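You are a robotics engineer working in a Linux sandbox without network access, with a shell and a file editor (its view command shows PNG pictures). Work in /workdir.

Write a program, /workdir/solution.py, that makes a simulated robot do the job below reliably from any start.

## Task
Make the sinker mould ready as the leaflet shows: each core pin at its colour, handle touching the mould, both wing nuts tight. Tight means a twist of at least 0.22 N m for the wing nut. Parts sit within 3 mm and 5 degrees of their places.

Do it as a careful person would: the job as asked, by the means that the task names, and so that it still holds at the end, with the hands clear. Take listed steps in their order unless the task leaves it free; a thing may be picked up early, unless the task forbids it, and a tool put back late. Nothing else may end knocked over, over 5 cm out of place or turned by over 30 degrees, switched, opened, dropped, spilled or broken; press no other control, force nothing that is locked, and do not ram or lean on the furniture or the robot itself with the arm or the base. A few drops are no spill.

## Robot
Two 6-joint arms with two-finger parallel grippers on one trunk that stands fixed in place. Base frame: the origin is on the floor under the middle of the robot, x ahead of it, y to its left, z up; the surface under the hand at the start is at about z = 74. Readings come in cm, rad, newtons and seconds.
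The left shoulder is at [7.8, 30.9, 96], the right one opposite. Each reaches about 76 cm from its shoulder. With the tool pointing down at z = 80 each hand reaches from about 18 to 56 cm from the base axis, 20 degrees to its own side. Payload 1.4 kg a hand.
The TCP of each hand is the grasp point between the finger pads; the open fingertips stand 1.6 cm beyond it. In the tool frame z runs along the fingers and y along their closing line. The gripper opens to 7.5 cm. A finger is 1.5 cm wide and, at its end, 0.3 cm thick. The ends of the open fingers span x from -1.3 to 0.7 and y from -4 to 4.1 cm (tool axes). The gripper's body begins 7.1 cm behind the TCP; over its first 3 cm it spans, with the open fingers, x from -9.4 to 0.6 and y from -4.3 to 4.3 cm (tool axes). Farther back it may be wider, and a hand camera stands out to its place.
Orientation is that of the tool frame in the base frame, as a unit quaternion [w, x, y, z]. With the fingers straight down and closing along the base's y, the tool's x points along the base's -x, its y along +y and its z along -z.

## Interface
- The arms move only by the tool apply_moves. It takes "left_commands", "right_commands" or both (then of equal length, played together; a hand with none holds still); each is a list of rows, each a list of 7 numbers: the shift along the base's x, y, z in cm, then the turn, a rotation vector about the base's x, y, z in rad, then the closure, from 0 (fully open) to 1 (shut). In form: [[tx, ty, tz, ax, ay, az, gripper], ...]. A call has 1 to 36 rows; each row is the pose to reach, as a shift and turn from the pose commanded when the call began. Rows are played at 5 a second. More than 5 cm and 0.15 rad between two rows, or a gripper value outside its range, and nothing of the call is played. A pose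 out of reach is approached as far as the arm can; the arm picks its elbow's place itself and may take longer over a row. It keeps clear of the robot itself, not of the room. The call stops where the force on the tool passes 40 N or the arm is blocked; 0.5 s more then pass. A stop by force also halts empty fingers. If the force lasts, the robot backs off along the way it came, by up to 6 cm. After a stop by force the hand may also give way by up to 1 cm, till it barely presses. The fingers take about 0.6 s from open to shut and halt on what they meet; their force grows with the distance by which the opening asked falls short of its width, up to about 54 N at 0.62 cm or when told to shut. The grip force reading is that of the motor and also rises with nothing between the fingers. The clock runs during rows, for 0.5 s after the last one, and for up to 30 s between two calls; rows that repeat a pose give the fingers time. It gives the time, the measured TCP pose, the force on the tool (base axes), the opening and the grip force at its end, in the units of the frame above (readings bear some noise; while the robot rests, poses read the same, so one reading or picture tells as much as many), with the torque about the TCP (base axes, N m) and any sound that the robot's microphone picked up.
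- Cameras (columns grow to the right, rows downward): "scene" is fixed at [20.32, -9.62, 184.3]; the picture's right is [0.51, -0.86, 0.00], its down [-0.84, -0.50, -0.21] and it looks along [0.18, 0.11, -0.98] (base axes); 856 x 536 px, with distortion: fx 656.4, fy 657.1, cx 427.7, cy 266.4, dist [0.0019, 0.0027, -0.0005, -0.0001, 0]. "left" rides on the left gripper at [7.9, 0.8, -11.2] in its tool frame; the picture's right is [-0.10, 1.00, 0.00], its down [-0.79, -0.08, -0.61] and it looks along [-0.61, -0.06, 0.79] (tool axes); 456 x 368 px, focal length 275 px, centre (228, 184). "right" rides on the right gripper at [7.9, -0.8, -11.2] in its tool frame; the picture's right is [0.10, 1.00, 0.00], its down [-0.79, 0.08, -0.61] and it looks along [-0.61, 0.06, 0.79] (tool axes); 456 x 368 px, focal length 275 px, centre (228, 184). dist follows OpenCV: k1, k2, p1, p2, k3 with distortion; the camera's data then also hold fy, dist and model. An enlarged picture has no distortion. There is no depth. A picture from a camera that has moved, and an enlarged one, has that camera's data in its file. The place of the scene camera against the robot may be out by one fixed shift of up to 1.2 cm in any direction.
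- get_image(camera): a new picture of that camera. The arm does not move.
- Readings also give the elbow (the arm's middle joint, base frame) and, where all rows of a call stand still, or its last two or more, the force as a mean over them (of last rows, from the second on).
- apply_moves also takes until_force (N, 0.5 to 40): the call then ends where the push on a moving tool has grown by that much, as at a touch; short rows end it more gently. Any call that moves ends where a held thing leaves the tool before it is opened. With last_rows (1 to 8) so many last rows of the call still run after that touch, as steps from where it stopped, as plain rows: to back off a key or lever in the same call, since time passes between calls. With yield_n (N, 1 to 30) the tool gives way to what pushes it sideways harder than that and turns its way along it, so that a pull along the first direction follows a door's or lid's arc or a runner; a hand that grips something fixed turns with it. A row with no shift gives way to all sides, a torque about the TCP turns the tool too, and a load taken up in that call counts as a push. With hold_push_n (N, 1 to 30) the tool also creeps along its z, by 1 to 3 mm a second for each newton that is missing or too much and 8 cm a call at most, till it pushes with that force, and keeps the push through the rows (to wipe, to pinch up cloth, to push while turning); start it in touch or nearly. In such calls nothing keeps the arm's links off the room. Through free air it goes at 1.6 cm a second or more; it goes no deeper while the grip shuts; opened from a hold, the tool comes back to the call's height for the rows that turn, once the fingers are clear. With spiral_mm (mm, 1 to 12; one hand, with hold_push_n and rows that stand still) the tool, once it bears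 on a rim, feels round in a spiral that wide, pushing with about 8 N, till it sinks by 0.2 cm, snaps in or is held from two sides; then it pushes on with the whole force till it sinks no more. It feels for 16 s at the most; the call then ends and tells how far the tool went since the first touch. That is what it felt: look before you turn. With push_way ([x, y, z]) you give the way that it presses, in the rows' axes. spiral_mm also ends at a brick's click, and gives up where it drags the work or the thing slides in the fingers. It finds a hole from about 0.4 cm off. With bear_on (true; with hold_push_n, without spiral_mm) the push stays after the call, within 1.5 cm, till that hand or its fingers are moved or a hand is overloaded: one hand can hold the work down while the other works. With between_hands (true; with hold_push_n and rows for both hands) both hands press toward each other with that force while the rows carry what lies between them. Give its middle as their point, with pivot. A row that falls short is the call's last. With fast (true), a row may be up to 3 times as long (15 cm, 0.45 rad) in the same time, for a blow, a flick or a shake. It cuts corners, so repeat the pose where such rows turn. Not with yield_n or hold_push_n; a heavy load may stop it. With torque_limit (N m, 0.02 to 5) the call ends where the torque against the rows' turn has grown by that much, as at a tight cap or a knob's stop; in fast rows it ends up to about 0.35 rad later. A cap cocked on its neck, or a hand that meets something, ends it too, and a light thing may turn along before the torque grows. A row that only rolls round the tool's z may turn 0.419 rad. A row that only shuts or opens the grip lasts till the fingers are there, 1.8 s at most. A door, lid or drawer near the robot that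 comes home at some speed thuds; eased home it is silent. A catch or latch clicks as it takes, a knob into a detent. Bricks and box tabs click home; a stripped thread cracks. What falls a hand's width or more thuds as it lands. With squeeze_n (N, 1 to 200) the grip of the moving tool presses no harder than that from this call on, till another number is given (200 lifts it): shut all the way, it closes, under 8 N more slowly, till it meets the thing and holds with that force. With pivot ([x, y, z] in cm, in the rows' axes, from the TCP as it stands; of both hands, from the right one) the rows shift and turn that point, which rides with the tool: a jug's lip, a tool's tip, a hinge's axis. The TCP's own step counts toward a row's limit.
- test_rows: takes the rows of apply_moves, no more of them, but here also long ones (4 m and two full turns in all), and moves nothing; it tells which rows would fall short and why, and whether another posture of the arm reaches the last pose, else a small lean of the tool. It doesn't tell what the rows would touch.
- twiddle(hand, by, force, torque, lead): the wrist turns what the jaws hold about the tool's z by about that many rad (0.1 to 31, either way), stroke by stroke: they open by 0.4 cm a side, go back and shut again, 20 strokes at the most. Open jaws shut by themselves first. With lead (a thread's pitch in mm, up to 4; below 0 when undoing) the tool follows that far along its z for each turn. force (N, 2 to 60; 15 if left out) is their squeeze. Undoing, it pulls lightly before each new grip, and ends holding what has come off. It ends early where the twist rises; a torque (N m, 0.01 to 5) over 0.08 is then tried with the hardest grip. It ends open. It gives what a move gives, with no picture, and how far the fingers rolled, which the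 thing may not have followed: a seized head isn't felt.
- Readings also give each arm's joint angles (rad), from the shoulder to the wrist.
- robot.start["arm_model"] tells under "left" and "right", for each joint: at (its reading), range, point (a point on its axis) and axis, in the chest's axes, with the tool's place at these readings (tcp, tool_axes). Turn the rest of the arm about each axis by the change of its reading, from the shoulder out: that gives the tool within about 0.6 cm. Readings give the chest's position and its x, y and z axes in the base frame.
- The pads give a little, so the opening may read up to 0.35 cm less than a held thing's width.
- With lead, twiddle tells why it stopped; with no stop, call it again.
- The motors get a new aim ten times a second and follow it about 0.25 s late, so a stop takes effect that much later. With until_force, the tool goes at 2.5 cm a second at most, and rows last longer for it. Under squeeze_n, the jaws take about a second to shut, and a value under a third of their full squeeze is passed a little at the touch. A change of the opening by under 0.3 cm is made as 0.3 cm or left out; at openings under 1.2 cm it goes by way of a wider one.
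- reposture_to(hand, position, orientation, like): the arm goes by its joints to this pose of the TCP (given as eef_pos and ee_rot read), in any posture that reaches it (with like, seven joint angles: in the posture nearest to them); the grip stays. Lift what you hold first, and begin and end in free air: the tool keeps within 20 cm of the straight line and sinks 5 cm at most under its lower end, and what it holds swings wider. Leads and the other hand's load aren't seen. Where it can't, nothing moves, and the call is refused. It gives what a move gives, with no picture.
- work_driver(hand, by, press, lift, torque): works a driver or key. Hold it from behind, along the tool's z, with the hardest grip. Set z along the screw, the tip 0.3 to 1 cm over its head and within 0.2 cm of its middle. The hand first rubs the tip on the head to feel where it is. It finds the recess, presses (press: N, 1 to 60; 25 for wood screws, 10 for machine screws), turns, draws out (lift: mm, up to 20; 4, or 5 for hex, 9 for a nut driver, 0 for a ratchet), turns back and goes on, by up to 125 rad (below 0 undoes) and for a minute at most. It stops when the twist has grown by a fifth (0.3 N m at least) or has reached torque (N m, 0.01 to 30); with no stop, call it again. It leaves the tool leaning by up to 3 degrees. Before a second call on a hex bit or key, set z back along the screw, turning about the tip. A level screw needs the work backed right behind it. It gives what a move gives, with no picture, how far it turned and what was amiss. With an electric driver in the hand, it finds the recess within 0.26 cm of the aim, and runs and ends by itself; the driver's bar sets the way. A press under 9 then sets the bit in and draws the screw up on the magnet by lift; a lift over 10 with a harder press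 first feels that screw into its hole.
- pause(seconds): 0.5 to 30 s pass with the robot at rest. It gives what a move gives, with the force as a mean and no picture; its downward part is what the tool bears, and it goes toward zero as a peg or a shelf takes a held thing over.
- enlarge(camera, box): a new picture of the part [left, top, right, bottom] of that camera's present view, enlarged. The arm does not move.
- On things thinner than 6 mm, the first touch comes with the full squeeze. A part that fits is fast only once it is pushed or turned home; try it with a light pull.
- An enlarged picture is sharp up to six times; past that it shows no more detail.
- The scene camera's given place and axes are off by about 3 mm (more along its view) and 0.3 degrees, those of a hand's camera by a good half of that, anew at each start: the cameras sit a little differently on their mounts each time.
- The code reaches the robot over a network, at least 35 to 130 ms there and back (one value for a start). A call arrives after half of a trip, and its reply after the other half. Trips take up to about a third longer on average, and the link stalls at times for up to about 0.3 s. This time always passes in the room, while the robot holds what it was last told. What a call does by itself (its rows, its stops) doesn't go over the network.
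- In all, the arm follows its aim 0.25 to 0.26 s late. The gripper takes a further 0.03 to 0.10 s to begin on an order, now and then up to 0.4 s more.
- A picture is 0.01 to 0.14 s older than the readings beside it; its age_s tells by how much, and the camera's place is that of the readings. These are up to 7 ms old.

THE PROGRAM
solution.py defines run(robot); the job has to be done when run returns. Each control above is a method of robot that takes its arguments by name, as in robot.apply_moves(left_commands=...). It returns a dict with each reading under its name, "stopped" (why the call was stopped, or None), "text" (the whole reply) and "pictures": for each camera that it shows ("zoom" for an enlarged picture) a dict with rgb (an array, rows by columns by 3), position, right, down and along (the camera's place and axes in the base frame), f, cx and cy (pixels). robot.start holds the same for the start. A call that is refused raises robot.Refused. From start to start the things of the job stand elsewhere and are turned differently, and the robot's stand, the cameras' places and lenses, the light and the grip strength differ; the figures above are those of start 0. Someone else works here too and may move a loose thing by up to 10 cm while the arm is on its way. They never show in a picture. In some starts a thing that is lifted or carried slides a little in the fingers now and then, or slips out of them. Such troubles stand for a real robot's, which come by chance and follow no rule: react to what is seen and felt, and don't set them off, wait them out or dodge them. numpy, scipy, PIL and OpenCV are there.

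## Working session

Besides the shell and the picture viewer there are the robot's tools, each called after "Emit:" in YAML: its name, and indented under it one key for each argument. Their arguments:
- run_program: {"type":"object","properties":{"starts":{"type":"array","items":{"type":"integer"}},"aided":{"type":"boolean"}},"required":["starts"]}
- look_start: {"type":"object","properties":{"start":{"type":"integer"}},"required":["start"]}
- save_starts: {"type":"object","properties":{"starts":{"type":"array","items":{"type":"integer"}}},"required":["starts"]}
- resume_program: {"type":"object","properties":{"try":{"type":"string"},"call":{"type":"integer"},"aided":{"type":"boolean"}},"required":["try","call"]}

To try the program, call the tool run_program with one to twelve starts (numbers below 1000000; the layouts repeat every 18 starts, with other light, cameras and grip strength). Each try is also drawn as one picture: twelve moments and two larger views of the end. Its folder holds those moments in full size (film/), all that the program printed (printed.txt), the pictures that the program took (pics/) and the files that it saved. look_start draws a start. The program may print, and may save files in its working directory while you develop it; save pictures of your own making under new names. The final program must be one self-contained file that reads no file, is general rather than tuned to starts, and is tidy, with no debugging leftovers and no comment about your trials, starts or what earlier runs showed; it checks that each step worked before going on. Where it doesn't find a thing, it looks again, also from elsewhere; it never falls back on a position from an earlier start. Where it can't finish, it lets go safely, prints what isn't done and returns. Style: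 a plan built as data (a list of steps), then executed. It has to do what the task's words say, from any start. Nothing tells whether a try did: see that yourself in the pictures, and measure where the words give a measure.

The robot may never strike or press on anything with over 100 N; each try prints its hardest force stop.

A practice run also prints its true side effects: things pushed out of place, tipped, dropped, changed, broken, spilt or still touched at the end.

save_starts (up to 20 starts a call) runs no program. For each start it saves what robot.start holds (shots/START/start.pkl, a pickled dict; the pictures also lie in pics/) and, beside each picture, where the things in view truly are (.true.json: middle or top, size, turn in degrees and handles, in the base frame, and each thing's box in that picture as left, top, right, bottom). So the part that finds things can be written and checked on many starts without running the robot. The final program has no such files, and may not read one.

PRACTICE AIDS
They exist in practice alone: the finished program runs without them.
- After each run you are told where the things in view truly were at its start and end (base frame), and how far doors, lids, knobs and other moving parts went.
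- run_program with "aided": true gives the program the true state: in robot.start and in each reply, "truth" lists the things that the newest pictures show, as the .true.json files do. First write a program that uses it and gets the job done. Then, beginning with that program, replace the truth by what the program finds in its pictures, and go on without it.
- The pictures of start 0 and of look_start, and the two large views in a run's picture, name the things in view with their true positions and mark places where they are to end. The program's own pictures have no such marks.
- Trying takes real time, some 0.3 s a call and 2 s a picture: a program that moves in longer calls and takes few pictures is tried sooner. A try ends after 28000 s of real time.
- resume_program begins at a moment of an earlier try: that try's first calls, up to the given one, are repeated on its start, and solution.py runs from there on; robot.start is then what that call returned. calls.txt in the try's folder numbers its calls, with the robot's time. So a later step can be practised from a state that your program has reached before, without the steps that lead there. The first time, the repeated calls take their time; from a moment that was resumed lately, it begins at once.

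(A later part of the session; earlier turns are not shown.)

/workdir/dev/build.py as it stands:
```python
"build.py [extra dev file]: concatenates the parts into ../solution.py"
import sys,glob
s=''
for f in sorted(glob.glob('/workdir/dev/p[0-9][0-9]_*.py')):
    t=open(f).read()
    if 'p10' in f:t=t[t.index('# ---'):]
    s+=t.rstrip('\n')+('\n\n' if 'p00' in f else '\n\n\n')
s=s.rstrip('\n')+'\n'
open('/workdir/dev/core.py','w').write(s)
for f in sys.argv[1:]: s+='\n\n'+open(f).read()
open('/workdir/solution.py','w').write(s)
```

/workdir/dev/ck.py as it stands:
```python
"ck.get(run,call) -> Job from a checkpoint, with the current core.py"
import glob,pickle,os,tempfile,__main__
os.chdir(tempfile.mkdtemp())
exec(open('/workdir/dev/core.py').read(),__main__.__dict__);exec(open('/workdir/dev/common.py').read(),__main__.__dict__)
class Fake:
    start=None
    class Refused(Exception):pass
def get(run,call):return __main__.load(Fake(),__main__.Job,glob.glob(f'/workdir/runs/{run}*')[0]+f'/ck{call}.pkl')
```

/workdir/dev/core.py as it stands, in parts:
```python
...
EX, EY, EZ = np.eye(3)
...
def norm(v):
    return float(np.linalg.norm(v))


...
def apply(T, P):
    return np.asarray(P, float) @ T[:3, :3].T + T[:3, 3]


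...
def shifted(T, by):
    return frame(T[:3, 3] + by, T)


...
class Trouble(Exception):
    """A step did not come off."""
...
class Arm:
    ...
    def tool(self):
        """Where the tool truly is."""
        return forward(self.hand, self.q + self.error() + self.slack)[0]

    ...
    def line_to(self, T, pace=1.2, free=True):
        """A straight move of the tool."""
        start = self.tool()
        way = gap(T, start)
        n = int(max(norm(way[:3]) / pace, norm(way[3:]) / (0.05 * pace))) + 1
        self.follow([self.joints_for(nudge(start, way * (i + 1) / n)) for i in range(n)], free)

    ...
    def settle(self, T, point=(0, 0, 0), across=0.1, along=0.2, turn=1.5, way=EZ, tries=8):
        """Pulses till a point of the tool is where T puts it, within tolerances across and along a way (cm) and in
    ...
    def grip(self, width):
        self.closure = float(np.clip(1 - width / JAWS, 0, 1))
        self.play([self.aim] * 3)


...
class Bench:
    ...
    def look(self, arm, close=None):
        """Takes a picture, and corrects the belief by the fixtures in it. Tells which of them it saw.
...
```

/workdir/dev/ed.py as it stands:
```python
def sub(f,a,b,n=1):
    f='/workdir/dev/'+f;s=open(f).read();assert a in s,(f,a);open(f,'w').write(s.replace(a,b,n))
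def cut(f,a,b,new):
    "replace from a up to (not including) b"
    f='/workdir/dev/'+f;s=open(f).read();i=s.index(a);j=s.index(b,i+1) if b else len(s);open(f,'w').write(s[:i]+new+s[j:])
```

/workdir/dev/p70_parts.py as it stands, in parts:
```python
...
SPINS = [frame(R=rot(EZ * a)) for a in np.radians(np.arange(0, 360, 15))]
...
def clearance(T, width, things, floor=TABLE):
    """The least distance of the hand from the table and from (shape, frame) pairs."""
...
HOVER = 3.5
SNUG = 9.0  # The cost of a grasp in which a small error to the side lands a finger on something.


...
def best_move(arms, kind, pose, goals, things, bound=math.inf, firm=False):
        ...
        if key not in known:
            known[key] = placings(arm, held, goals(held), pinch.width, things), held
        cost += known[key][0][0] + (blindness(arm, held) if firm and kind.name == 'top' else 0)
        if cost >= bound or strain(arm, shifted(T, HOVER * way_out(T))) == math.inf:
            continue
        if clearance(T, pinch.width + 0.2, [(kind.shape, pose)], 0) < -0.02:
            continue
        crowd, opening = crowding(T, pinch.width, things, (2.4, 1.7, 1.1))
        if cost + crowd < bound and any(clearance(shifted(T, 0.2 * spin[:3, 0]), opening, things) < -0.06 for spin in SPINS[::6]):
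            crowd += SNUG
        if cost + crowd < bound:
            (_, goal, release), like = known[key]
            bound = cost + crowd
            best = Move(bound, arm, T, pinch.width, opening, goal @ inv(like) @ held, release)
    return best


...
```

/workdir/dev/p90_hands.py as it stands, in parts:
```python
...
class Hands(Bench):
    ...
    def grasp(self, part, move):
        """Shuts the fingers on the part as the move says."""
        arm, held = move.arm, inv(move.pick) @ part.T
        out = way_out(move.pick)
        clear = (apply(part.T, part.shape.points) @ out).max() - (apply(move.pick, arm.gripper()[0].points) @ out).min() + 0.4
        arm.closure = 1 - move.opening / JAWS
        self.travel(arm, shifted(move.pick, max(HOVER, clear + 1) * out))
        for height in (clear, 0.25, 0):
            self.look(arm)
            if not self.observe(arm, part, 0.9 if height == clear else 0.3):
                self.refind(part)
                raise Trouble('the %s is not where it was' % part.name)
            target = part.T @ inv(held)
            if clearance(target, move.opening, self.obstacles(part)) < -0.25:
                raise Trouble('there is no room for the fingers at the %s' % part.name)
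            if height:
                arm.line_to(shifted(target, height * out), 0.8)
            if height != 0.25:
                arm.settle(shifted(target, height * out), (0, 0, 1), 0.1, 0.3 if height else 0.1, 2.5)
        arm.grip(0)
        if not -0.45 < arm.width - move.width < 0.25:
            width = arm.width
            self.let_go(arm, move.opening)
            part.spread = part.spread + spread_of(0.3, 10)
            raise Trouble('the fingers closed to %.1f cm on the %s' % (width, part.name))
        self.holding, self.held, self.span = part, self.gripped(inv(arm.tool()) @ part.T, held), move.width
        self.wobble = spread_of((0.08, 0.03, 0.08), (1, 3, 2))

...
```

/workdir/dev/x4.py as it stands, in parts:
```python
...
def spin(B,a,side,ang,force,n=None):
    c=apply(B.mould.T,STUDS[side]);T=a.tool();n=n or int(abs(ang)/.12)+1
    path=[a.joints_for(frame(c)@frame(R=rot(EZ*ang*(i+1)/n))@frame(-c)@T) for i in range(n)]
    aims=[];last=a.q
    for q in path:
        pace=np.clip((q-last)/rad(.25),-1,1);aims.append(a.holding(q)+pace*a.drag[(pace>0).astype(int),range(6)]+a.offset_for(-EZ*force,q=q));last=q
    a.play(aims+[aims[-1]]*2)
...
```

```bash
cd /workdir/dev; cat t36.py; cat > e.py <<'E'
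from ed import *
sub('p90_hands.py','''        for height in (clear, 0.25, 0):
            self.look(arm)''','''        for height, across, along in ((clear, 0.1, 0.3), (0.25, 0.25, 0.2), (0, 0.1, 0.1)):
            self.look(arm)''')
sub('p90_hands.py','''            if height != 0.25:
                arm.settle(shifted(target, height * out), (0, 0, 1), 0.1, 0.3 if height else 0.1, 2.5)
        arm.grip(0)
''','''            arm.settle(shifted(target, height * out), EZ, across, along, 2.5)
        for height in (0.1, 0.2):  # Fingertips that drag on something come again from above.
            if norm(apply(target, EZ) - apply(arm.tool(), EZ)) > 0.25 + height:
                arm.line_to(shifted(target, 0.7 * out), 0.5, free=False)
                arm.settle(shifted(target, height * out), EZ, 0.1, 0.1, 2.5)
        if norm(apply(target, EZ) - apply(arm.tool(), EZ)) > 0.6:
            raise Trouble('the fingers cannot get to the %s' % part.name)
        arm.grip(0)
''')
E
python e.py; python build.py xr.py; for s in 100 101 102 103 104 105 106 107 108 109 110 111; do (timeout 550 ./r t36.py 043_start$s > /tmp/t36_$s.txt 2>&1 &) ; done; sleep 200; tail -n 12 /tmp/t36_1*.txt | cut -c1-220; nproc
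```

```text
"routes for all loose parts at a checkpoint"
import ck,sys,time,builtins
from __main__ import *
def show(run,call,names):
    B=ck.get(run,call);import __main__ as M;B.plan=M.make_plan(B.colours)
    for name in names:
        for p in B.loose(name):
          for step in [s for s in B.plan if s.part==name and s.title not in B.done and s.method is not M.Job.tighten][:2]:
            rises=M.ENTRIES[name].releases if name in M.ENTRIES else [0.];alike=M.SPINS if name=='nut' else M.KINDS[name].alike
            seats=[(B.mould.T@M.shifted(step.seat,r*M.EZ)@t,r-rises[0]) for r in rises for t in alike]
            B.loose=lambda n:[p];out=[]
            for M.SNUG in (0,9):
                t=time.time()
                try:
                    _,r=B.plan_route(name,seats);m=r.move;out.append(f'{r.cost:.1f} {m.arm.hand[0]} w{m.width:.1f} o{m.opening:.1f} lean{M.deg(M.tilt_of(m.pick@M.FLIP)):.0f} {"stop" if r.stop is not None else ""} {time.time()-t:.0f}s')
                except M.Trouble:out.append('none')
            del B.loose
            if out[0].split()[:-1]!=out[1].split()[:-1] or ALL or out[0]=='none':print(run,call,name,p.middle().round(1),round(M.deg(M.tilt_of(p.T))),step.title[:5],' | '.join(out),flush=True)
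ALL=len(sys.argv)>3
if ALL:show(sys.argv[1],int(sys.argv[2]),sys.argv[3:])
else:
    import re
    L=open(f'/workdir/runs/{sys.argv[1]}/log.txt').read()
    for title,names in(('left dowel in',['dowel']),(r'\w+ pin in groove 1',['red pin','blue pin','yellow pin']),('top on',['top']),('left washer',['washer']),('left nut on',['nut'])):
        show(sys.argv[1],int(re.search(r'\[(\d+) \d+s\] CHECKPOINT before '+title,L)[1]),names)
==> /tmp/t36_100.txt <==

==> /tmp/t36_101.txt <==

==> /tmp/t36_102.txt <==
043_start102 813 nut [ 45.3 -36.5  74.9] 41 left  4.1 r w1.7 o4.1 lean8  1s | 7.2 r w1.7 o4.1 lean31 stop 33s
043_start102 813 nut [ 45.3 -36.5  74.9] 41 right 2.0 r w1.7 o4.1 lean30  1s | 2.1 r w1.7 o4.1 lean31  1s

==> /tmp/t36_103.txt <==

==> /tmp/t36_104.txt <==
043_start104 836 nut [ 49.9 -50.9  74.5] 1 left  8.2 r w4.1 o6.5 lean8 stop 19s | 8.8 r w4.1 o6.5 lean16 stop 13s
043_start104 836 nut [ 49.9 -50.9  74.5] 1 right 8.3 r w4.1 o6.5 lean8 stop 10s | 8.9 r w4.1 o6.5 lean16 stop 12s

==> /tmp/t36_105.txt <==

==> /tmp/t36_106.txt <==

==> /tmp/t36_107.txt <==

==> /tmp/t36_108.txt <==
043_start108 745 nut [ 41.5 -48.5  75.7] 0 left  2.5 r w1.7 o4.1 lean24  0s | 2.9 r w1.7 o4.1 lean24  0s
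043_start108 745 nut [ 41.5 -48.5  75.7] 0 right 1.3 r w1.7 o4.1 lean0  0s | 1.5 r w1.7 o4.1 lean8  0s

==> /tmp/t36_109.txt <==

==> /tmp/t36_110.txt <==
043_start110 770 nut [ 43.6 -48.5  75. ] 47 left  3.9 r w1.7 o4.1 lean25  1s | 4.2 r w1.7 o3.4 lean21  1s

==> /tmp/t36_111.txt <==
2
```

```bash
cd /workdir/dev; pkill -f t36.py; cat > e.py <<'E'
from ed import *
sub('p70_parts.py','''SNUG = 9.0  # The cost of a grasp in which a small error to the side lands a finger on something.
''','')
sub('p70_parts.py','''        if cost + crowd < bound and any(clearance(shifted(T, 0.2 * spin[:3, 0]), opening, things) < -0.06 for spin in SPINS[::6]):
            crowd += SNUG
''','')
E
python e.py; cat >> xr.py <<'E'
_settle=Arm.settle
def settle(s,T,point=(0,0,0),*a,**k):
    r=_settle(s,T,point,*a,**k)
    if r==8:log('UNSETTLED',sys._getframe(1).f_code.co_name,apply(T,point)-apply(s.tool(),point),a[:2])
    return r
import sys
Arm.settle=settle
E
python build.py xr.py; echo 043_start108/ck797.pkl > resume.txt; ls ../runs | tail -15
```

```text
042_start33
042_start4
042_start5
043_start100
043_start101
043_start102
043_start103
043_start104
043_start105
043_start106
043_start107
043_start108
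043_start109
043_start110
043_start111
```

Emit:
resume_program:
  try: "043_start108"
  call: 797
  aided: true

```text
start 108: the program ran to its end; ended at 1785 s after 542 calls; force stops 0; side effects: none; picture: runs/044_start108/film.png
truly, at the start (base frame, cm): sinker mould middle [46.7, -4.0, 77.1], turned -92.0 degrees; blue core pin middle [48.0, 27.7, 76.8], turned -90.0 degrees; red core pin middle [48.0, 31.3, 76.8], turned -90.0 degrees; yellow core pin middle [48.0, 34.9, 76.8], turned -90.0 degrees; red core pin middle [47.9, 16.9, 76.8], turned -90.0 degrees; blue core pin middle [48.0, 24.1, 76.8], turned -90.0 degrees; yellow core pin middle [47.9, 20.5, 76.8], turned -90.0 degrees; brass dowel middle [56.5, 29.9, 76.6], turned 90.0 degrees; brass dowel middle [41.0, 37.7, 76.6], turned 139.0 degrees; mould top middle [52.0, -36.5, 76.9], turned -98.0 degrees; thick washer middle [44.4, -25.3, 76.1], turned 82.0 degrees; thick washer middle [43.7, -30.3, 76.1], turned 82.0 degrees; wing nut middle [37.1, -37.2, 74.8], turned 77.0 degrees; wing nut middle [43.2, -47.1, 76.2], turned 52.0 degrees; clamp board middle [47.5, -35.9, 75.2], turned -98.0 degrees; pin board middle [49.3, 25.9, 75.5], turned -90.0 degrees
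truly, at the end (base frame, cm): sinker mould middle [45.1, -3.5, 77.1], turned -94.0 degrees; blue core pin middle [45.6, -8.1, 77.0], turned -94.0 degrees; red core pin middle [45.8, -5.1, 77.0], turned -94.0 degrees; yellow core pin middle [45.4, -11.0, 77.0], turned -95.0 degrees; red core pin middle [46.3, 1.0, 77.0], turned -94.0 degrees; blue core pin middle [46.5, 3.9, 77.0], turned -94.0 degrees; yellow core pin middle [46.1, -2.0, 77.0], turned -94.0 degrees; brass dowel middle [48.1, -13.5, 76.8], turned 42.0 degrees; brass dowel middle [49.5, 6.0, 76.8], turned 121.0 degrees; mould top middle [47.2, -3.6, 77.7], turned -94.0 degrees; thick washer middle [47.3, 7.7, 78.6], turned 116.0 degrees; thick washer middle [45.7, -15.0, 78.6], turned 87.0 degrees; wing nut middle [45.7, -15.0, 79.8], turned -7.0 degrees; wing nut middle [47.4, 7.8, 79.8], turned 16.0 degrees; clamp board middle [47.5, -35.9, 75.2], turned -98.0 degrees; pin board middle [49.2, 25.9, 75.5], turned -90.0 degrees
calls 1339 real 750 s cpu 23
[1339 750s] The mould is ready.
```

```bash
cd /workdir/dev; W=220 N=70 ./L 044_start108 795 1000; grep UNSETT ../runs/044_start108/log.txt | head
```

```text
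[797 290s] CHECKPOINT before right nut on its stud
[799 291s] < miss washer None [([11.38, -0.6, 1.6], 0, 181)] 
[802 292s] < miss washer [-0.06 -0.03 -0.08][0.7 0.2 0. ] [([11.38, -0.6, 1.6], 0, 181)] 
[802 295s] < plan_route nut [ 36.2 -38.5  74.8] tilt 90 yaw -106 right cost 6.5 lean 36 w 4.1 open 6.5 rel 5.5 goal lean 0 goal lean 26 stop [ 30. -18.  74.] 
[819 302s] < pick w 3.94 held [-0.86  0.01  2.  ] vs plan [-0.15  0.01 -0.05 -0.01  0.01  0.01] 
[830 308s] < set_down ['nut [ 30.2 -18.   74.5] tilt 2 yaw -82'] 
[830 308s] < plan_route nut [ 30.2 -18.   74.5] tilt 2 yaw -82 right cost 1.3 lean 2 w 1.7 open 4.1 rel 3.1 goal lean 0 goal lean 1 stop None 
[849 316s] UNSETTLED grasp [ 0.23  0.22 -0.04] (0.1, 0.1)
[853 318s] < pick w 1.56 held [-0.23  0.01  1.7 ] vs plan [-0.25  0.01  0.    0.02 -0.02 -0.  ] 
[862 323s] < align [11.36 -0.53  3.57] z-axis [-0.01  0.01  1.  ] F [ 2.7  0.9 -0.5] [([11.37, -0.5, 4.7], 1, 121)] 
[868 335s] < engage [11.36 -0.59  2.34] z-axis [-0.01  0.02  1.  ] F [0.8 0.8 2.6] [([11.38, -0.6, 3.5], 0, 121)] 
[875 337s] < miss nut [0. 0. 0.][0. 0. 0.] [([11.38, -0.6, 3.5], 0, 121)] 
[876 338s] < miss washer None [([11.38, -0.6, 1.6], 0, 181)] 
[879 339s] < miss washer None [([11.38, -0.6, 1.6], 0, 181)] 
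[882 340s] < miss washer None [([11.38, -0.6, 1.6], 0, 181)] 
[885 341s] < miss washer None [([11.38, -0.6, 1.6], 0, 181)] 
[885 341s] CHECKPOINT before left nut tight
[887 342s] < miss washer None [([-11.33, -0.7, 1.6], 0, 211)] 
[890 343s] < miss washer [ 0.01  0.01 -0.04][-0.2  0.6 -0. ] [([-11.33, -0.7, 1.6], 0, 211)] 
[892 344s] < miss nut [0. 0. 0.][0. 0. 0.] [([-11.43, -0.7, 3.5], 0, 148)] 
[901 350s] < take_hold left 192 deg lean 15 w 1.56 z 2.49 yaw 147 [([-11.43, -0.7, 3.5], 0, 148)] 
[902 355s] < turn_nut False T [0.1  0.15 0.07]  
[913 361s] < take_hold left 180 deg lean 14 w 1.56 z 2.40 yaw 136 [([-11.43, -0.7, 3.4], 0, -43)] 
[914 366s] < turn_nut False T [0.11 0.19 0.13]  
[925 372s] < take_hold left 180 deg lean 14 w 1.56 z 2.33 yaw 137 [([-11.43, -0.7, 3.4], 0, 138)] 
[926 377s] < turn_nut False T [0.01 0.07 0.11]  
[936 382s] < take_hold left 186 deg lean 15 w 1.56 z 2.26 yaw 139 [([-11.43, -0.7, 3.3], 0, -41)] 
[937 387s] < turn_nut False T [-0.03  0.15  0.04]  
[947 393s] < take_hold left 180 deg lean 15 w 1.56 z 2.19 yaw 133 [([-11.43, -0.7, 3.3], 0, 134)] 
[948 399s] < turn_nut False T [0.15 0.12 0.1 ]  
[959 405s] < take_hold left 180 deg lean 14 w 1.56 z 2.13 yaw 134 [([-11.43, -0.7, 3.2], 0, -45)] 
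[960 410s] < turn_nut False T [0.04 0.04 0.09]  
[970 416s] < take_hold left 180 deg lean 15 w 1.56 z 2.06 yaw 136 [([-11.43, -0.7, 3.1], 0, 136)] 
[971 421s] < turn_nut False T [0.14 0.15 0.01]  
[982 428s] < take_hold left 180 deg lean 14 w 1.56 z 2.00 yaw 136 [([-11.43, -0.7, 3.1], 0, -44)] 
[983 433s] < turn_nut False T [0.15 0.1  0.09]  
[993 440s] < take_hold left 180 deg lean 14 w 1.56 z 1.93 yaw 137 [([-11.43, -0.7, 3.0], 0, 137)] 
[994 446s] < turn_nut False T [0.09 0.17 0.07]  
[849 316s] UNSETTLED grasp [ 0.23  0.22 -0.04] (0.1, 0.1)
```

Emit:
run_program:
  starts: [112,113,114,115,116,117,124,125,126,127,128,144]
  aided: true

```text
start 112: the program ran to its end; ended at 1824 s after 1352 calls; force stops 0; side effects: none; picture: runs/045_start112/film.png
truly, at the start (base frame, cm): sinker mould middle [44.4, -5.5, 77.1], turned -99.0 degrees; blue core pin middle [46.9, 25.6, 76.8], turned -87.0 degrees; red core pin middle [46.7, 29.2, 76.8], turned -87.0 degrees; yellow core pin middle [46.5, 32.8, 76.8], turned -87.0 degrees; red core pin middle [47.5, 14.8, 76.8], turned -87.0 degrees; blue core pin middle [47.1, 22.0, 76.8], turned -87.0 degrees; yellow core pin middle [47.3, 18.4, 76.8], turned -87.0 degrees; brass dowel middle [55.3, 28.3, 76.6], turned 93.0 degrees; brass dowel middle [40.8, 12.1, 76.6], turned -24.0 degrees; mould top middle [57.9, -39.8, 76.9], turned -93.0 degrees; thick washer middle [49.5, -29.2, 76.1], turned 87.0 degrees; thick washer middle [49.2, -34.2, 76.1], turned 87.0 degrees; wing nut middle [39.5, -38.7, 75.0], turned 76.0 degrees; wing nut middle [50.1, -49.3, 76.2], turned 41.0 degrees; pin board middle [48.3, 23.9, 75.5], turned -87.0 degrees; clamp board middle [53.4, -39.5, 75.2],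 turned -93.0 degrees
truly, at the end (base frame, cm): sinker mould middle [44.4, -5.5, 77.1], turned -99.0 degrees; blue core pin middle [44.5, -10.0, 77.0], turned -98.0 degrees; red core pin middle [45.0, -7.0, 77.0], turned -98.0 degrees; yellow core pin middle [44.1, -13.0, 77.0], turned -98.0 degrees; red core pin middle [45.9, -1.1, 77.0], turned -98.0 degrees; blue core pin middle [46.3, 1.9, 77.0], turned -98.0 degrees; yellow core pin middle [45.4, -4.1, 77.0], turned -98.0 degrees; brass dowel middle [49.5, 3.7, 76.8], turned 93.0 degrees; brass dowel middle [46.6, -15.7, 76.8], turned -20.0 degrees; mould top middle [46.5, -5.7, 77.7], turned -99.0 degrees; thick washer middle [47.5, 5.5, 78.6], turned 111.0 degrees; thick washer middle [44.1, -17.0, 78.6], turned 142.0 degrees; wing nut middle [44.2, -17.0, 79.8], turned 172.0 degrees; wing nut middle [47.6, 5.6, 79.8], turned 2.0 degrees; clamp board middle [53.4, -39.5, 75.2], turned -93.0 degrees; pin board middle [48.3, 23.9, 75.5], turned -87.0 degrees
calls 1352 real 1259 s cpu 88
[1352 1259s] The mould is ready.

start 113: the program ran to its end; ended at 1948 s after 1418 calls; force stops 0; side effects: none; picture: runs/045_start113/film.png
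truly, at the start (base frame, cm): sinker mould middle [46.5, -5.7, 77.1], turned -93.0 degrees; blue core pin middle [45.8, 29.0, 76.8], turned -88.0 degrees; red core pin middle [45.7, 32.6, 76.8], turned -88.0 degrees; yellow core pin middle [45.6, 36.2, 76.8], turned -88.0 degrees; red core pin middle [46.2, 18.2, 76.8], turned -88.0 degrees; blue core pin middle [45.9, 25.4, 76.8], turned -88.0 degrees; yellow core pin middle [46.1, 21.8, 76.8], turned -88.0 degrees; brass dowel middle [54.2, 31.5, 76.6], turned 92.0 degrees; brass dowel middle [38.2, 35.5, 76.6], turned -79.0 degrees; mould top middle [54.7, -35.9, 76.9], turned -90.0 degrees; thick washer middle [45.8, -25.9, 76.1], turned 90.0 degrees; thick washer middle [45.8, -30.9, 76.1], turned 90.0 degrees; wing nut middle [39.8, -38.6, 75.0], turned 47.0 degrees; wing nut middle [37.4, -47.9, 75.0], turned -33.0 degrees; clamp board middle [50.2, -35.9, 75.2], turned -90.0 degrees; pin board middle [47.2, 27.2, 75.5], turned -88.0 degrees
truly, at the end (base frame, cm): sinker mould middle [44.9, -6.0, 77.1], turned -91.0 degrees; blue core pin middle [45.9, 1.5, 77.0], turned -91.0 degrees; red core pin middle [45.7, -7.5, 77.0], turned -91.0 degrees; yellow core pin middle [45.6, -13.5, 77.0], turned -91.0 degrees; red core pin middle [45.9, -1.5, 77.0], turned -91.0 degrees; blue core pin middle [45.7, -10.5, 77.0], turned -91.0 degrees; yellow core pin middle [45.8, -4.5, 77.0], turned -91.0 degrees; brass dowel middle [48.8, 3.7, 76.8], turned 87.0 degrees; brass dowel middle [48.4, -15.8, 76.8], turned -128.0 degrees; mould top middle [47.0, -6.0, 77.7], turned -91.0 degrees; thick washer middle [46.2, -17.3, 78.6], turned 104.0 degrees; thick washer middle [46.6, 5.3, 78.6], turned 136.0 degrees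; wing nut middle [46.2, -17.4, 79.8], turned 7.0 degrees; wing nut middle [46.6, 5.4, 79.8], turned 13.0 degrees; clamp board middle [50.2, -35.9, 75.2], turned -90.0 degrees; pin board middle [47.2, 27.3, 75.5], turned -88.0 degrees
calls 1418 real 1316 s cpu 91
[1418 1316s] The mould is ready.

start 114: the program ran to its end; ended at 2144 s after 1536 calls; force stops 0; side effects: none; picture: runs/045_start114/film.png
truly, at the start (base frame, cm): sinker mould middle [52.8, 0.0, 77.1], turned -89.0 degrees; blue core pin middle [55.4, 32.2, 76.8], turned -87.0 degrees; red core pin middle [55.2, 35.8, 76.8], turned -87.0 degrees; yellow core pin middle [54.9, 39.4, 76.8], turned -87.0 degrees; red core pin middle [56.0, 21.4, 76.8], turned -87.0 degrees; blue core pin middle [55.6, 28.6, 76.8], turned -87.0 degrees; yellow core pin middle [55.8, 25.0, 76.8], turned -87.0 degrees; brass dowel middle [63.7, 34.9, 76.6], turned 93.0 degrees; brass dowel middle [45.0, 42.7, 75.4], turned 4.0 degrees; mould top middle [59.7, -32.3, 76.9], turned -82.0 degrees; thick washer middle [49.4, -23.5, 76.1], turned 98.0 degrees; thick washer middle [50.1, -28.5, 76.1], turned 98.0 degrees; wing nut middle [44.8, -33.5, 75.0], turned 52.0 degrees; wing nut middle [53.9, -38.4, 76.2], turned 130.0 degrees; pin board middle [56.8, 30.5, 75.5], turned -87.0 degrees; clamp board middle [55.2, -32.9, 75.2], turned -82.0 degrees
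truly, at the end (base frame, cm): sinker mould middle [54.1, 0.7, 77.1], turned -91.0 degrees; blue core pin middle [54.9, -3.8, 77.0], turned -91.0 degrees; red core pin middle [55.0, -0.8, 77.0], turned -91.0 degrees; yellow core pin middle [54.9, -6.8, 77.0], turned -91.0 degrees; red core pin middle [55.1, 5.2, 77.0], turned -91.0 degrees; blue core pin middle [55.2, 8.2, 77.0], turned -91.0 degrees; yellow core pin middle [55.0, 2.2, 77.0], turned -91.0 degrees; brass dowel middle [57.6, -9.2, 76.8], turned 36.0 degrees; brass dowel middle [58.0, 10.4, 76.8], turned -84.0 degrees; mould top middle [56.2, 0.7, 77.7], turned -91.0 degrees; thick washer middle [55.8, 12.0, 78.6], turned 134.0 degrees; thick washer middle [55.3, -10.8, 78.6], turned 75.0 degrees; wing nut middle [55.4, -10.8, 79.8], turned -14.0 degrees; wing nut middle [55.9, 12.0, 79.8], turned -171.0 degrees; clamp board middle [55.2, -32.9, 75.2], turned -82.0 degrees; pin board middle [56.8, 30.4, 75.5], turned -87.0 degrees
calls 1536 real 1425 s cpu 101
[1536 1424s] The mould is ready.

start 115: the program ran to its end; ended at 1949 s after 1461 calls; force stops 0; side effects: none; picture: runs/045_start115/film.png
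truly, at the start (base frame, cm): sinker mould middle [49.8, -0.6, 77.1], turned -83.0 degrees; blue core pin middle [57.3, 35.3, 76.8], turned -94.0 degrees; red core pin middle [57.5, 38.9, 76.8], turned -94.0 degrees; yellow core pin middle [57.8, 42.5, 76.8], turned -94.0 degrees; red core pin middle [56.6, 24.6, 76.8], turned -94.0 degrees; blue core pin middle [57.1, 31.7, 76.8], turned -94.0 degrees; yellow core pin middle [56.8, 28.2, 76.8], turned -94.0 degrees; brass dowel middle [65.9, 36.9, 76.6], turned 86.0 degrees; brass dowel middle [62.4, 45.1, 76.6], turned -152.0 degrees; mould top middle [61.6, -33.3, 76.9], turned -86.0 degrees; thick washer middle [51.9, -23.9, 76.1], turned 94.0 degrees; thick washer middle [52.3, -28.9, 76.1], turned 94.0 degrees; wing nut middle [42.9, -33.9, 75.0], turned -44.0 degrees; wing nut middle [51.7, -41.3, 76.2], turned 143.0 degrees; pin board middle [58.5, 33.4, 75.5], turned -94.0 degrees; clamp board middle [57.1, -33.6, 75.2], turned -86.0 degrees
truly, at the end (base frame, cm): sinker mould middle [49.3, -0.2, 77.1], turned -86.0 degrees; blue core pin middle [50.5, -4.6, 77.0], turned -86.0 degrees; red core pin middle [50.0, 4.3, 77.0], turned -86.0 degrees; yellow core pin middle [50.7, -7.6, 77.0], turned -87.0 degrees; red core pin middle [50.3, -1.7, 77.0], turned -87.0 degrees; blue core pin middle [49.8, 7.3, 77.0], turned -86.0 degrees; yellow core pin middle [50.1, 1.3, 77.0], turned -86.0 degrees; brass dowel middle [53.6, -9.7, 76.8], turned 37.0 degrees; mould top middle [51.5, -0.1, 77.7], turned -86.0 degrees; thick washer middle [50.1, 11.2, 78.6], turned 139.0 degrees; thick washer middle [51.5, -11.5, 78.6], turned 107.0 degrees; wing nut middle [51.5, -11.5, 79.8], turned 36.0 degrees;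 wing nut middle [50.1, 11.3, 79.8], turned -164.0 degrees; clamp board middle [57.1, -33.5, 75.2], turned -86.0 degrees; pin board middle [58.5, 33.4, 75.5], turned -94.0 degrees
calls 1461 real 1317 s cpu 89
[1461 1317s] The mould is ready.

start 116: the program ran to its end; ended at 2206 s after 1599 calls; force stops 0; side effects: none; picture: runs/045_start116/film.png
truly, at the start (base frame, cm): sinker mould middle [54.5, 4.5, 77.1], turned -93.0 degrees; blue core pin middle [53.5, 39.1, 76.8], turned -88.0 degrees; red core pin middle [53.4, 42.7, 76.8], turned -88.0 degrees; yellow core pin middle [53.3, 46.3, 76.8], turned -88.0 degrees; red core pin middle [53.8, 28.3, 76.8], turned -88.0 degrees; blue core pin middle [53.6, 35.5, 76.8], turned -88.0 degrees; yellow core pin middle [53.7, 31.9, 76.8], turned -88.0 degrees; brass dowel middle [61.9, 41.6, 76.6], turned 92.0 degrees; brass dowel middle [64.6, 9.2, 75.4], turned -52.0 degrees; mould top middle [56.1, -27.7, 76.9], turned -65.0 degrees; thick washer middle [43.7, -22.5, 76.1], turned 115.0 degrees; thick washer middle [45.9, -27.0, 76.1], turned 115.0 degrees; wing nut middle [47.5, -32.9, 76.2], turned -54.0 degrees; wing nut middle [52.3, -47.3, 74.8], turned -170.0 degrees; pin board middle [54.9, 37.4, 75.5], turned -88.0 degrees; clamp board middle [52.1, -29.6, 75.2], turned -65.0 degrees
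truly, at the end (base frame, cm): sinker mould middle [54.1, 5.9, 77.1], turned -93.0 degrees; blue core pin middle [55.2, 13.4, 77.0], turned -92.0 degrees; red core pin middle [54.9, 4.4, 77.0], turned -93.0 degrees; yellow core pin middle [54.6, -1.6, 77.0], turned -93.0 degrees; red core pin middle [55.2, 10.4, 77.0], turned -92.0 degrees; blue core pin middle [54.8, 1.4, 77.0], turned -93.0 degrees; yellow core pin middle [55.1, 7.4, 77.0], turned -92.0 degrees; brass dowel middle [57.4, -4.0, 76.8], turned -81.0 degrees; mould top middle [56.3, 5.8, 77.7], turned -93.0 degrees; thick washer middle [56.1, 17.1, 78.6], turned 161.0 degrees; thick washer middle [55.0, -5.6, 78.6], turned 102.0 degrees; wing nut middle [56.1, 17.2, 79.8], turned 23.0 degrees; wing nut middle [55.1, -5.6, 79.8], turned -66.0 degrees; pin board middle [54.9, 37.4, 75.5], turned -88.0 degrees; clamp board middle [52.1, -29.6, 75.2], turned -65.0 degrees
calls 1599 real 1504 s cpu 140
[1599 1504s] The mould is ready.

start 117: the program ran to its end; ended at 1978 s after 1487 calls; force stops 0; side effects: none; picture: runs/045_start117/film.png
truly, at the start (base frame, cm): sinker mould middle [50.7, -3.3, 77.1], turned -88.0 degrees; blue core pin middle [52.1, 29.1, 76.8], turned -94.0 degrees; red core pin middle [52.3, 32.7, 76.8], turned -94.0 degrees; yellow core pin middle [52.6, 36.3, 76.8], turned -94.0 degrees; red core pin middle [51.4, 18.4, 76.8], turned -94.0 degrees; blue core pin middle [51.8, 25.5, 76.8], turned -94.0 degrees; yellow core pin middle [51.6, 21.9, 76.8], turned -94.0 degrees; brass dowel middle [60.7, 30.8, 76.6], turned 86.0 degrees; brass dowel middle [40.3, 14.3, 75.4], turned -152.0 degrees; mould top middle [54.9, -34.0, 76.9],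 turned -87.0 degrees; thick washer middle [45.4, -24.5, 76.1], turned 93.0 degrees; thick washer middle [45.7, -29.5, 76.1], turned 93.0 degrees; wing nut middle [46.1, -36.5, 76.2], turned -87.0 degrees; wing nut middle [48.2, -55.2, 75.0], turned 15.0 degrees; clamp board middle [50.4, -34.2, 75.2], turned -87.0 degrees; pin board middle [53.3, 27.2, 75.5], turned -94.0 degrees
truly, at the end (base frame, cm): sinker mould middle [50.6, -2.7, 77.1], turned -93.0 degrees; blue core pin middle [51.2, -7.3, 77.0], turned -93.0 degrees; red core pin middle [51.4, -4.3, 77.0], turned -93.0 degrees; yellow core pin middle [51.0, -10.3, 77.0], turned -93.0 degrees; red core pin middle [51.7, 1.7, 77.0], turned -93.0 degrees; blue core pin middle [51.9, 4.7, 77.0], turned -93.0 degrees; yellow core pin middle [51.5, -1.3, 77.0], turned -93.0 degrees; brass dowel middle [53.7, -12.7, 76.8], turned 41.0 degrees; brass dowel middle [54.8, 6.8, 76.8], turned 159.0 degrees; mould top middle [52.7, -2.9, 77.7], turned -93.0 degrees; thick washer middle [52.6, 8.5, 78.6], turned 118.0 degrees; thick washer middle [51.4, -14.2, 78.6], turned 87.0 degrees; wing nut middle [51.5, -14.2, 79.8], turned -20.0 degrees; wing nut middle [52.7, 8.6, 79.8], turned 8.0 degrees; clamp board middle [50.4, -34.2, 75.2], turned -87.0 degrees; pin board middle [53.3, 27.2, 75.5], turned -94.0 degrees
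calls 1487 real 1338 s cpu 95
[1487 1338s] The mould is ready.

start 124: the program ran to its end; ended at 2112 s after 1592 calls; force stops 0; side effects: none; picture: runs/045_start124/film.png
truly, at the start (base frame, cm): sinker mould middle [44.6, 1.3, 77.1], turned -93.0 degrees; blue core pin middle [46.7, 33.2, 76.8], turned -97.0 degrees; red core pin middle [47.1, 36.8, 76.8], turned -97.0 degrees; yellow core pin middle [47.5, 40.4, 76.8], turned -97.0 degrees; red core pin middle [45.4, 22.5, 76.8], turned -97.0 degrees; blue core pin middle [46.3, 29.6, 76.8], turned -97.0 degrees; yellow core pin middle [45.8, 26.1, 76.8], turned -97.0 degrees; brass dowel middle [55.4, 34.4, 76.6], turned 83.0 degrees; brass dowel middle [57.0, -2.6, 75.4], turned 12.0 degrees; mould top middle [55.1, -34.9, 76.9], turned -109.0 degrees; thick washer middle [49.9, -22.5, 76.1], turned 71.0 degrees; thick washer middle [48.2, -27.3, 76.1], turned 71.0 degrees; wing nut middle [40.6, -29.1, 74.8], turned -104.0 degrees; wing nut middle [38.5, -37.2, 74.8], turned 87.0 degrees; pin board middle [47.8, 31.3, 75.5], turned -97.0 degrees; clamp board middle [50.9, -33.4, 75.2], turned -109.0 degrees
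truly, at the end (base frame, cm): sinker mould middle [44.6, 1.3, 77.1], turned -93.0 degrees; blue core pin middle [45.2, -3.2, 77.0], turned -93.0 degrees; red core pin middle [45.4, -0.2, 77.0], turned -93.0 degrees; yellow core pin middle [45.1, -6.2, 77.0], turned -93.0 degrees; red core pin middle [45.7, 5.8, 77.0], turned -93.0 degrees; blue core pin middle [45.8, 8.8, 77.0], turned -93.0 degrees; yellow core pin middle [45.5, 2.8, 77.0], turned -93.0 degrees; brass dowel middle [48.8, 11.0, 76.8], turned 120.0 degrees; brass dowel middle [47.9, -8.6, 76.8], turned 54.0 degrees; mould top middle [46.8, 1.2, 77.7], turned -93.0 degrees; thick washer middle [46.7, 12.6, 78.6], turned 101.0 degrees; thick washer middle [45.5, -10.2, 78.6], turned 26.0 degrees; wing nut middle [45.6, -10.1, 79.8], turned -49.0 degrees; wing nut middle [46.7, 12.6, 79.8], turned 115.0 degrees; pin board middle [47.7, 31.2, 75.5], turned -97.0 degrees; clamp board middle [50.9, -33.5, 75.2], turned -109.0 degrees
calls 1592 real 1435 s cpu 154
[1592 1434s] The mould is ready.

start 125: the program ran to its end; ended at 1904 s after 1413 calls; force stops 0; side effects: none; picture: runs/045_start125/film.png
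truly, at the start (base frame, cm): sinker mould middle [45.5, 6.1, 77.1], turned -92.0 degrees; blue core pin middle [49.9, 39.7, 76.8], turned -83.0 degrees; red core pin middle [49.5, 43.3, 76.8], turned -83.0 degrees; yellow core pin middle [49.0, 46.9, 76.8], turned -83.0 degrees; red core pin middle [51.3, 29.0, 76.8], turned -83.0 degrees; blue core pin middle [50.4, 36.2, 76.8], turned -83.0 degrees; yellow core pin middle [50.8, 32.6, 76.8], turned -83.0 degrees; brass dowel middle [58.1, 43.0, 76.6], turned 97.0 degrees; brass dowel middle [67.7, 31.2, 75.4], turned -142.0 degrees; mould top middle [53.6, -27.3, 76.9], turned -94.0 degrees; thick washer middle [45.4, -16.6, 76.1], turned 86.0 degrees; thick washer middle [45.0, -21.6, 76.1], turned 86.0 degrees; wing nut middle [39.1, -26.8, 75.0], turned 50.0 degrees; wing nut middle [38.1, -39.8, 74.9], turned -66.0 degrees; clamp board middle [49.1, -26.9, 75.2], turned -94.0 degrees; pin board middle [51.4, 38.1, 75.5], turned -83.0 degrees
truly, at the end (base frame, cm): sinker mould middle [45.5, 6.1, 77.1], turned -92.0 degrees; blue core pin middle [46.1, 1.6, 77.0], turned -92.0 degrees; red core pin middle [46.4, 10.6, 77.0], turned -91.0 degrees; yellow core pin middle [46.3, 7.6, 77.0], turned -92.0 degrees; red core pin middle [46.2, 4.6, 77.0], turned -92.0 degrees; blue core pin middle [46.5, 13.6, 77.0], turned -92.0 degrees; yellow core pin middle [46.0, -1.4, 77.0], turned -92.0 degrees; brass dowel middle [49.4, 15.8, 76.8], turned 99.0 degrees; brass dowel middle [48.9, -3.8, 76.8], turned 167.0 degrees; mould top middle [47.6, 6.1, 77.7], turned -92.0 degrees; thick washer middle [47.2, 17.4, 78.6], turned 119.0 degrees; thick washer middle [46.6, -5.4, 78.6], turned 90.0 degrees; wing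 nut middle [47.3, 17.4, 79.8], turned 141.0 degrees; wing nut middle [46.6, -5.4, 79.8], turned 29.0 degrees; pin board middle [51.4, 38.1, 75.5], turned -83.0 degrees; clamp board middle [49.1, -26.9, 75.2], turned -94.0 degrees
calls 1413 real 1310 s cpu 98
[1413 1310s] The mould is ready.

start 126: the program ran to its end; ended at 2014 s after 1472 calls; force stops 0; side effects: none; picture: runs/045_start126/film.png
truly, at the start (base frame, cm): sinker mould middle [46.7, -4.0, 77.1], turned -92.0 degrees; blue core pin middle [48.0, 27.7, 76.8], turned -90.0 degrees; red core pin middle [48.0, 31.3, 76.8], turned -90.0 degrees; yellow core pin middle [48.0, 34.9, 76.8], turned -90.0 degrees; red core pin middle [47.9, 16.9, 76.8], turned -90.0 degrees; blue core pin middle [48.0, 24.1, 76.8], turned -90.0 degrees; yellow core pin middle [47.9, 20.5, 76.8], turned -90.0 degrees; brass dowel middle [41.0, 37.7, 76.6], turned 139.0 degrees; mould top middle [52.0, -36.5, 76.9], turned -98.0 degrees; thick washer middle [44.4, -25.3, 76.1], turned 82.0 degrees; thick washer middle [43.7, -30.3, 76.1], turned 82.0 degrees; wing nut middle [37.1, -37.2, 74.8], turned 77.0 degrees; wing nut middle [43.2, -47.1, 76.2], turned 52.0 degrees; clamp board middle [47.5, -35.9, 75.2], turned -98.0 degrees; pin board middle [49.3, 25.9, 75.5], turned -90.0 degrees
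truly, at the end (base frame, cm): sinker mould middle [45.5, -4.6, 77.1], turned -86.0 degrees; blue core pin middle [46.6, -9.0, 77.0], turned -86.0 degrees; red core pin middle [46.4, -6.0, 77.0], turned -86.0 degrees; yellow core pin middle [46.9, -12.0, 77.0], turned -85.0 degrees; red core pin middle [46.0, 0.0, 77.0], turned -86.0 degrees; blue core pin middle [45.8, 2.9, 77.0], turned -86.0 degrees; yellow core pin middle [46.2, -3.0, 77.0], turned -86.0 degrees; brass dowel middle [49.9, -14.1, 76.8], turned 59.0 degrees; brass dowel middle [48.5, 5.4, 76.8], turned 144.0 degrees; mould top middle [47.6, -4.4, 77.7], turned -86.0 degrees; thick washer middle [46.1, 6.9, 78.6], turned 124.0 degrees; thick washer middle [47.7, -15.9, 78.6], turned 110.0 degrees; wing nut middle [47.8, -15.9, 79.8], turned -174.0 degrees; wing nut middle [46.2, 6.9, 79.8], turned 28.0 degrees; clamp board middle [47.5, -35.8, 75.2], turned -98.0 degrees; pin board middle [49.3, 25.9, 75.5], turned -90.0 degrees
calls 1472 real 1350 s cpu 94
[1472 1350s] The mould is ready.

start 127: the program ran to its end; ended at 2107 s after 1543 calls; force stops 0; side effects: none; picture: runs/045_start127/film.png
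truly, at the start (base frame, cm): sinker mould middle [48.6, 6.0, 77.1], turned -89.0 degrees; blue core pin middle [50.8, 36.5, 76.8], turned -84.0 degrees; red core pin middle [50.4, 40.1, 76.8], turned -84.0 degrees; yellow core pin middle [50.1, 43.7, 76.8], turned -84.0 degrees; red core pin middle [51.9, 25.8, 76.8], turned -84.0 degrees; blue core pin middle [51.2, 32.9, 76.8], turned -84.0 degrees; yellow core pin middle [51.5, 29.4, 76.8], turned -84.0 degrees; brass dowel middle [59.0, 39.6, 76.6], turned 96.0 degrees; brass dowel middle [45.7, 52.2, 75.4], turned 143.0 degrees; mould top middle [58.4, -25.6, 76.9], turned -95.0 degrees; thick washer middle [50.3, -14.9, 76.1], turned 85.0 degrees; thick washer middle [49.8, -19.8, 76.1], turned 85.0 degrees; wing nut middle [36.2, -24.3, 75.0], turned -13.0 degrees; wing nut middle [46.3, -40.6, 74.8], turned -8.0 degrees; pin board middle [52.3, 34.9, 75.5], turned -84.0 degrees; clamp board middle [53.9, -25.2, 75.2], turned -95.0 degrees
truly, at the end (base frame, cm): sinker mould middle [48.5, 5.7, 77.1], turned -85.0 degrees; blue core pin middle [48.7, 13.3, 77.0], turned -85.0 degrees; red core pin middle [49.4, 4.3, 77.0], turned -85.0 degrees; yellow core pin middle [49.2, 7.3, 77.0], turned -85.0 degrees; red core pin middle [48.9, 10.3, 77.0], turned -85.0 degrees; blue core pin middle [49.7, 1.3, 77.0], turned -85.0 degrees; yellow core pin middle [49.9, -1.7, 77.0], turned -85.0 degrees; brass dowel middle [53.0, -3.7, 76.8], turned 38.0 degrees; brass dowel middle [51.3, 15.8, 76.8], turned 48.0 degrees; mould top middle [50.5, 5.9, 77.7], turned -85.0 degrees; thick washer middle [49.0, 17.1, 78.6], turned 110.0 degrees; thick washer middle [50.8, -5.6, 78.6], turned 81.0 degrees; wing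 nut middle [49.0, 17.2, 79.8], turned 16.0 degrees; wing nut middle [50.9, -5.5, 79.8], turned 136.0 degrees; pin board middle [52.3, 34.9, 75.5], turned -84.0 degrees; clamp board middle [53.9, -25.2, 75.2], turned -95.0 degrees
calls 1543 real 1437 s cpu 123
[1543 1437s] The mould is ready.

start 128: the program ran to its end; ended at 1809 s after 1366 calls; force stops 0; side effects: none; picture: runs/045_start128/film.png
truly, at the start (base frame, cm): sinker mould middle [49.4, -6.0, 77.1], turned -94.0 degrees; blue core pin middle [50.8, 29.3, 76.8], turned -89.0 degrees; red core pin middle [50.7, 32.9, 76.8], turned -89.0 degrees; yellow core pin middle [50.6, 36.5, 76.8], turned -89.0 degrees; red core pin middle [51.0, 18.5, 76.8], turned -89.0 degrees; blue core pin middle [50.9, 25.7, 76.8], turned -89.0 degrees; yellow core pin middle [51.0, 22.1, 76.8], turned -89.0 degrees; brass dowel middle [59.2, 31.7, 76.6], turned 91.0 degrees; brass dowel middle [37.8, 8.3, 75.4], turned -82.0 degrees; mould top middle [53.6, -36.1, 76.9], turned -79.0 degrees; thick washer middle [42.8, -28.0, 76.1], turned 101.0 degrees; thick washer middle [43.8, -32.9, 76.1], turned 101.0 degrees; wing nut middle [45.1, -39.8, 76.2], turned -79.0 degrees; wing nut middle [41.7, -49.1, 75.3], turned 164.0 degrees; clamp board middle [49.2, -36.9, 75.2], turned -79.0 degrees; pin board middle [52.1, 27.5, 75.5], turned -89.0 degrees
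truly, at the end (base frame, cm): sinker mould middle [48.5, -5.7, 77.1], turned -92.0 degrees; blue core pin middle [49.2, -10.3, 77.0], turned -92.0 degrees; red core pin middle [49.3, -7.3, 77.0], turned -92.0 degrees; yellow core pin middle [49.1, -13.3, 77.0], turned -92.0 degrees; red core pin middle [49.5, -1.3, 77.0], turned -92.0 degrees; blue core pin middle [49.6, 1.7, 77.0], turned -92.0 degrees; yellow core pin middle [49.4, -4.3, 77.0], turned -92.0 degrees; brass dowel middle [51.8, -15.7, 76.8], turned 46.0 degrees; brass dowel middle [52.5, 3.9, 76.8], turned -42.0 degrees; mould top middle [50.6, -5.9, 77.7], turned -92.0 degrees; thick washer middle [50.4, 5.6, 78.6], turned 146.0 degrees; thick washer middle [49.6, -17.1, 78.6], turned 164.0 degrees; wing nut middle [50.4, 5.6, 79.8], turned 12.0 degrees; wing nut middle [49.6, -17.2, 79.8], turned -142.0 degrees; clamp board middle [49.2, -36.9, 75.2], turned -79.0 degrees; pin board middle [52.1, 27.5, 75.5], turned -89.0 degrees
calls 1366 real 1273 s cpu 94
[1366 1273s] The mould is ready.

start 144: the program ran to its end; ended at 1851 s after 1372 calls; force stops 1, the hardest at 40 N; side effects: none; picture: runs/045_start144/film.png
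truly, at the start (base frame, cm): sinker mould middle [46.7, -4.0, 77.1], turned -92.0 degrees; blue core pin middle [48.0, 27.7, 76.8], turned -90.0 degrees; red core pin middle [48.0, 31.3, 76.8], turned -90.0 degrees; yellow core pin middle [48.0, 34.9, 76.8], turned -90.0 degrees; red core pin middle [47.9, 16.9, 76.8], turned -90.0 degrees; blue core pin middle [48.0, 24.1, 76.8], turned -90.0 degrees; yellow core pin middle [47.9, 20.5, 76.8], turned -90.0 degrees; brass dowel middle [56.5, 29.9, 76.6], turned 90.0 degrees; brass dowel middle [41.0, 37.7, 76.6], turned 139.0 degrees; mould top middle [52.0, -36.5, 76.9], turned -98.0 degrees; thick washer middle [44.4, -25.3, 76.1], turned 82.0 degrees; thick washer middle [43.7, -30.3, 76.1], turned 82.0 degrees; wing nut middle [37.1, -37.2, 74.8], turned 77.0 degrees; wing nut middle [43.2, -47.1, 76.2], turned 52.0 degrees; clamp board middle [47.5, -35.9, 75.2], turned -98.0 degrees; pin board middle [49.3, 25.9, 75.5], turned -90.0 degrees
truly, at the end (base frame, cm): sinker mould middle [45.1, -4.0, 77.1], turned -87.0 degrees; blue core pin middle [46.2, -8.5, 77.0], turned -86.0 degrees; red core pin middle [46.1, -5.5, 77.0], turned -86.0 degrees; yellow core pin middle [46.4, -11.5, 77.0], turned -86.0 degrees; red core pin middle [45.7, 0.5, 77.0], turned -87.0 degrees; blue core pin middle [45.5, 3.5, 77.0], turned -87.0 degrees; yellow core pin middle [45.9, -2.5, 77.0], turned -87.0 degrees; brass dowel middle [49.4, -13.6, 76.8], turned 51.0 degrees; brass dowel middle [48.2, 6.0, 76.8], turned 125.0 degrees; mould top middle [47.2, -3.9, 77.7], turned -87.0 degrees; thick washer middle [45.9, 7.4, 78.6], turned 123.0 degrees; thick washer middle [47.2, -15.3, 78.6], turned 93.0 degrees;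 wing nut middle [47.2, -15.3, 79.8], turned 166.0 degrees; wing nut middle [45.9, 7.5, 79.8], turned 28.0 degrees; clamp board middle [47.5, -35.9, 75.2], turned -98.0 degrees; pin board middle [49.3, 25.9, 75.5], turned -90.0 degrees
calls 1372 real 1264 s cpu 93
[1372 1264s] The mould is ready.
```

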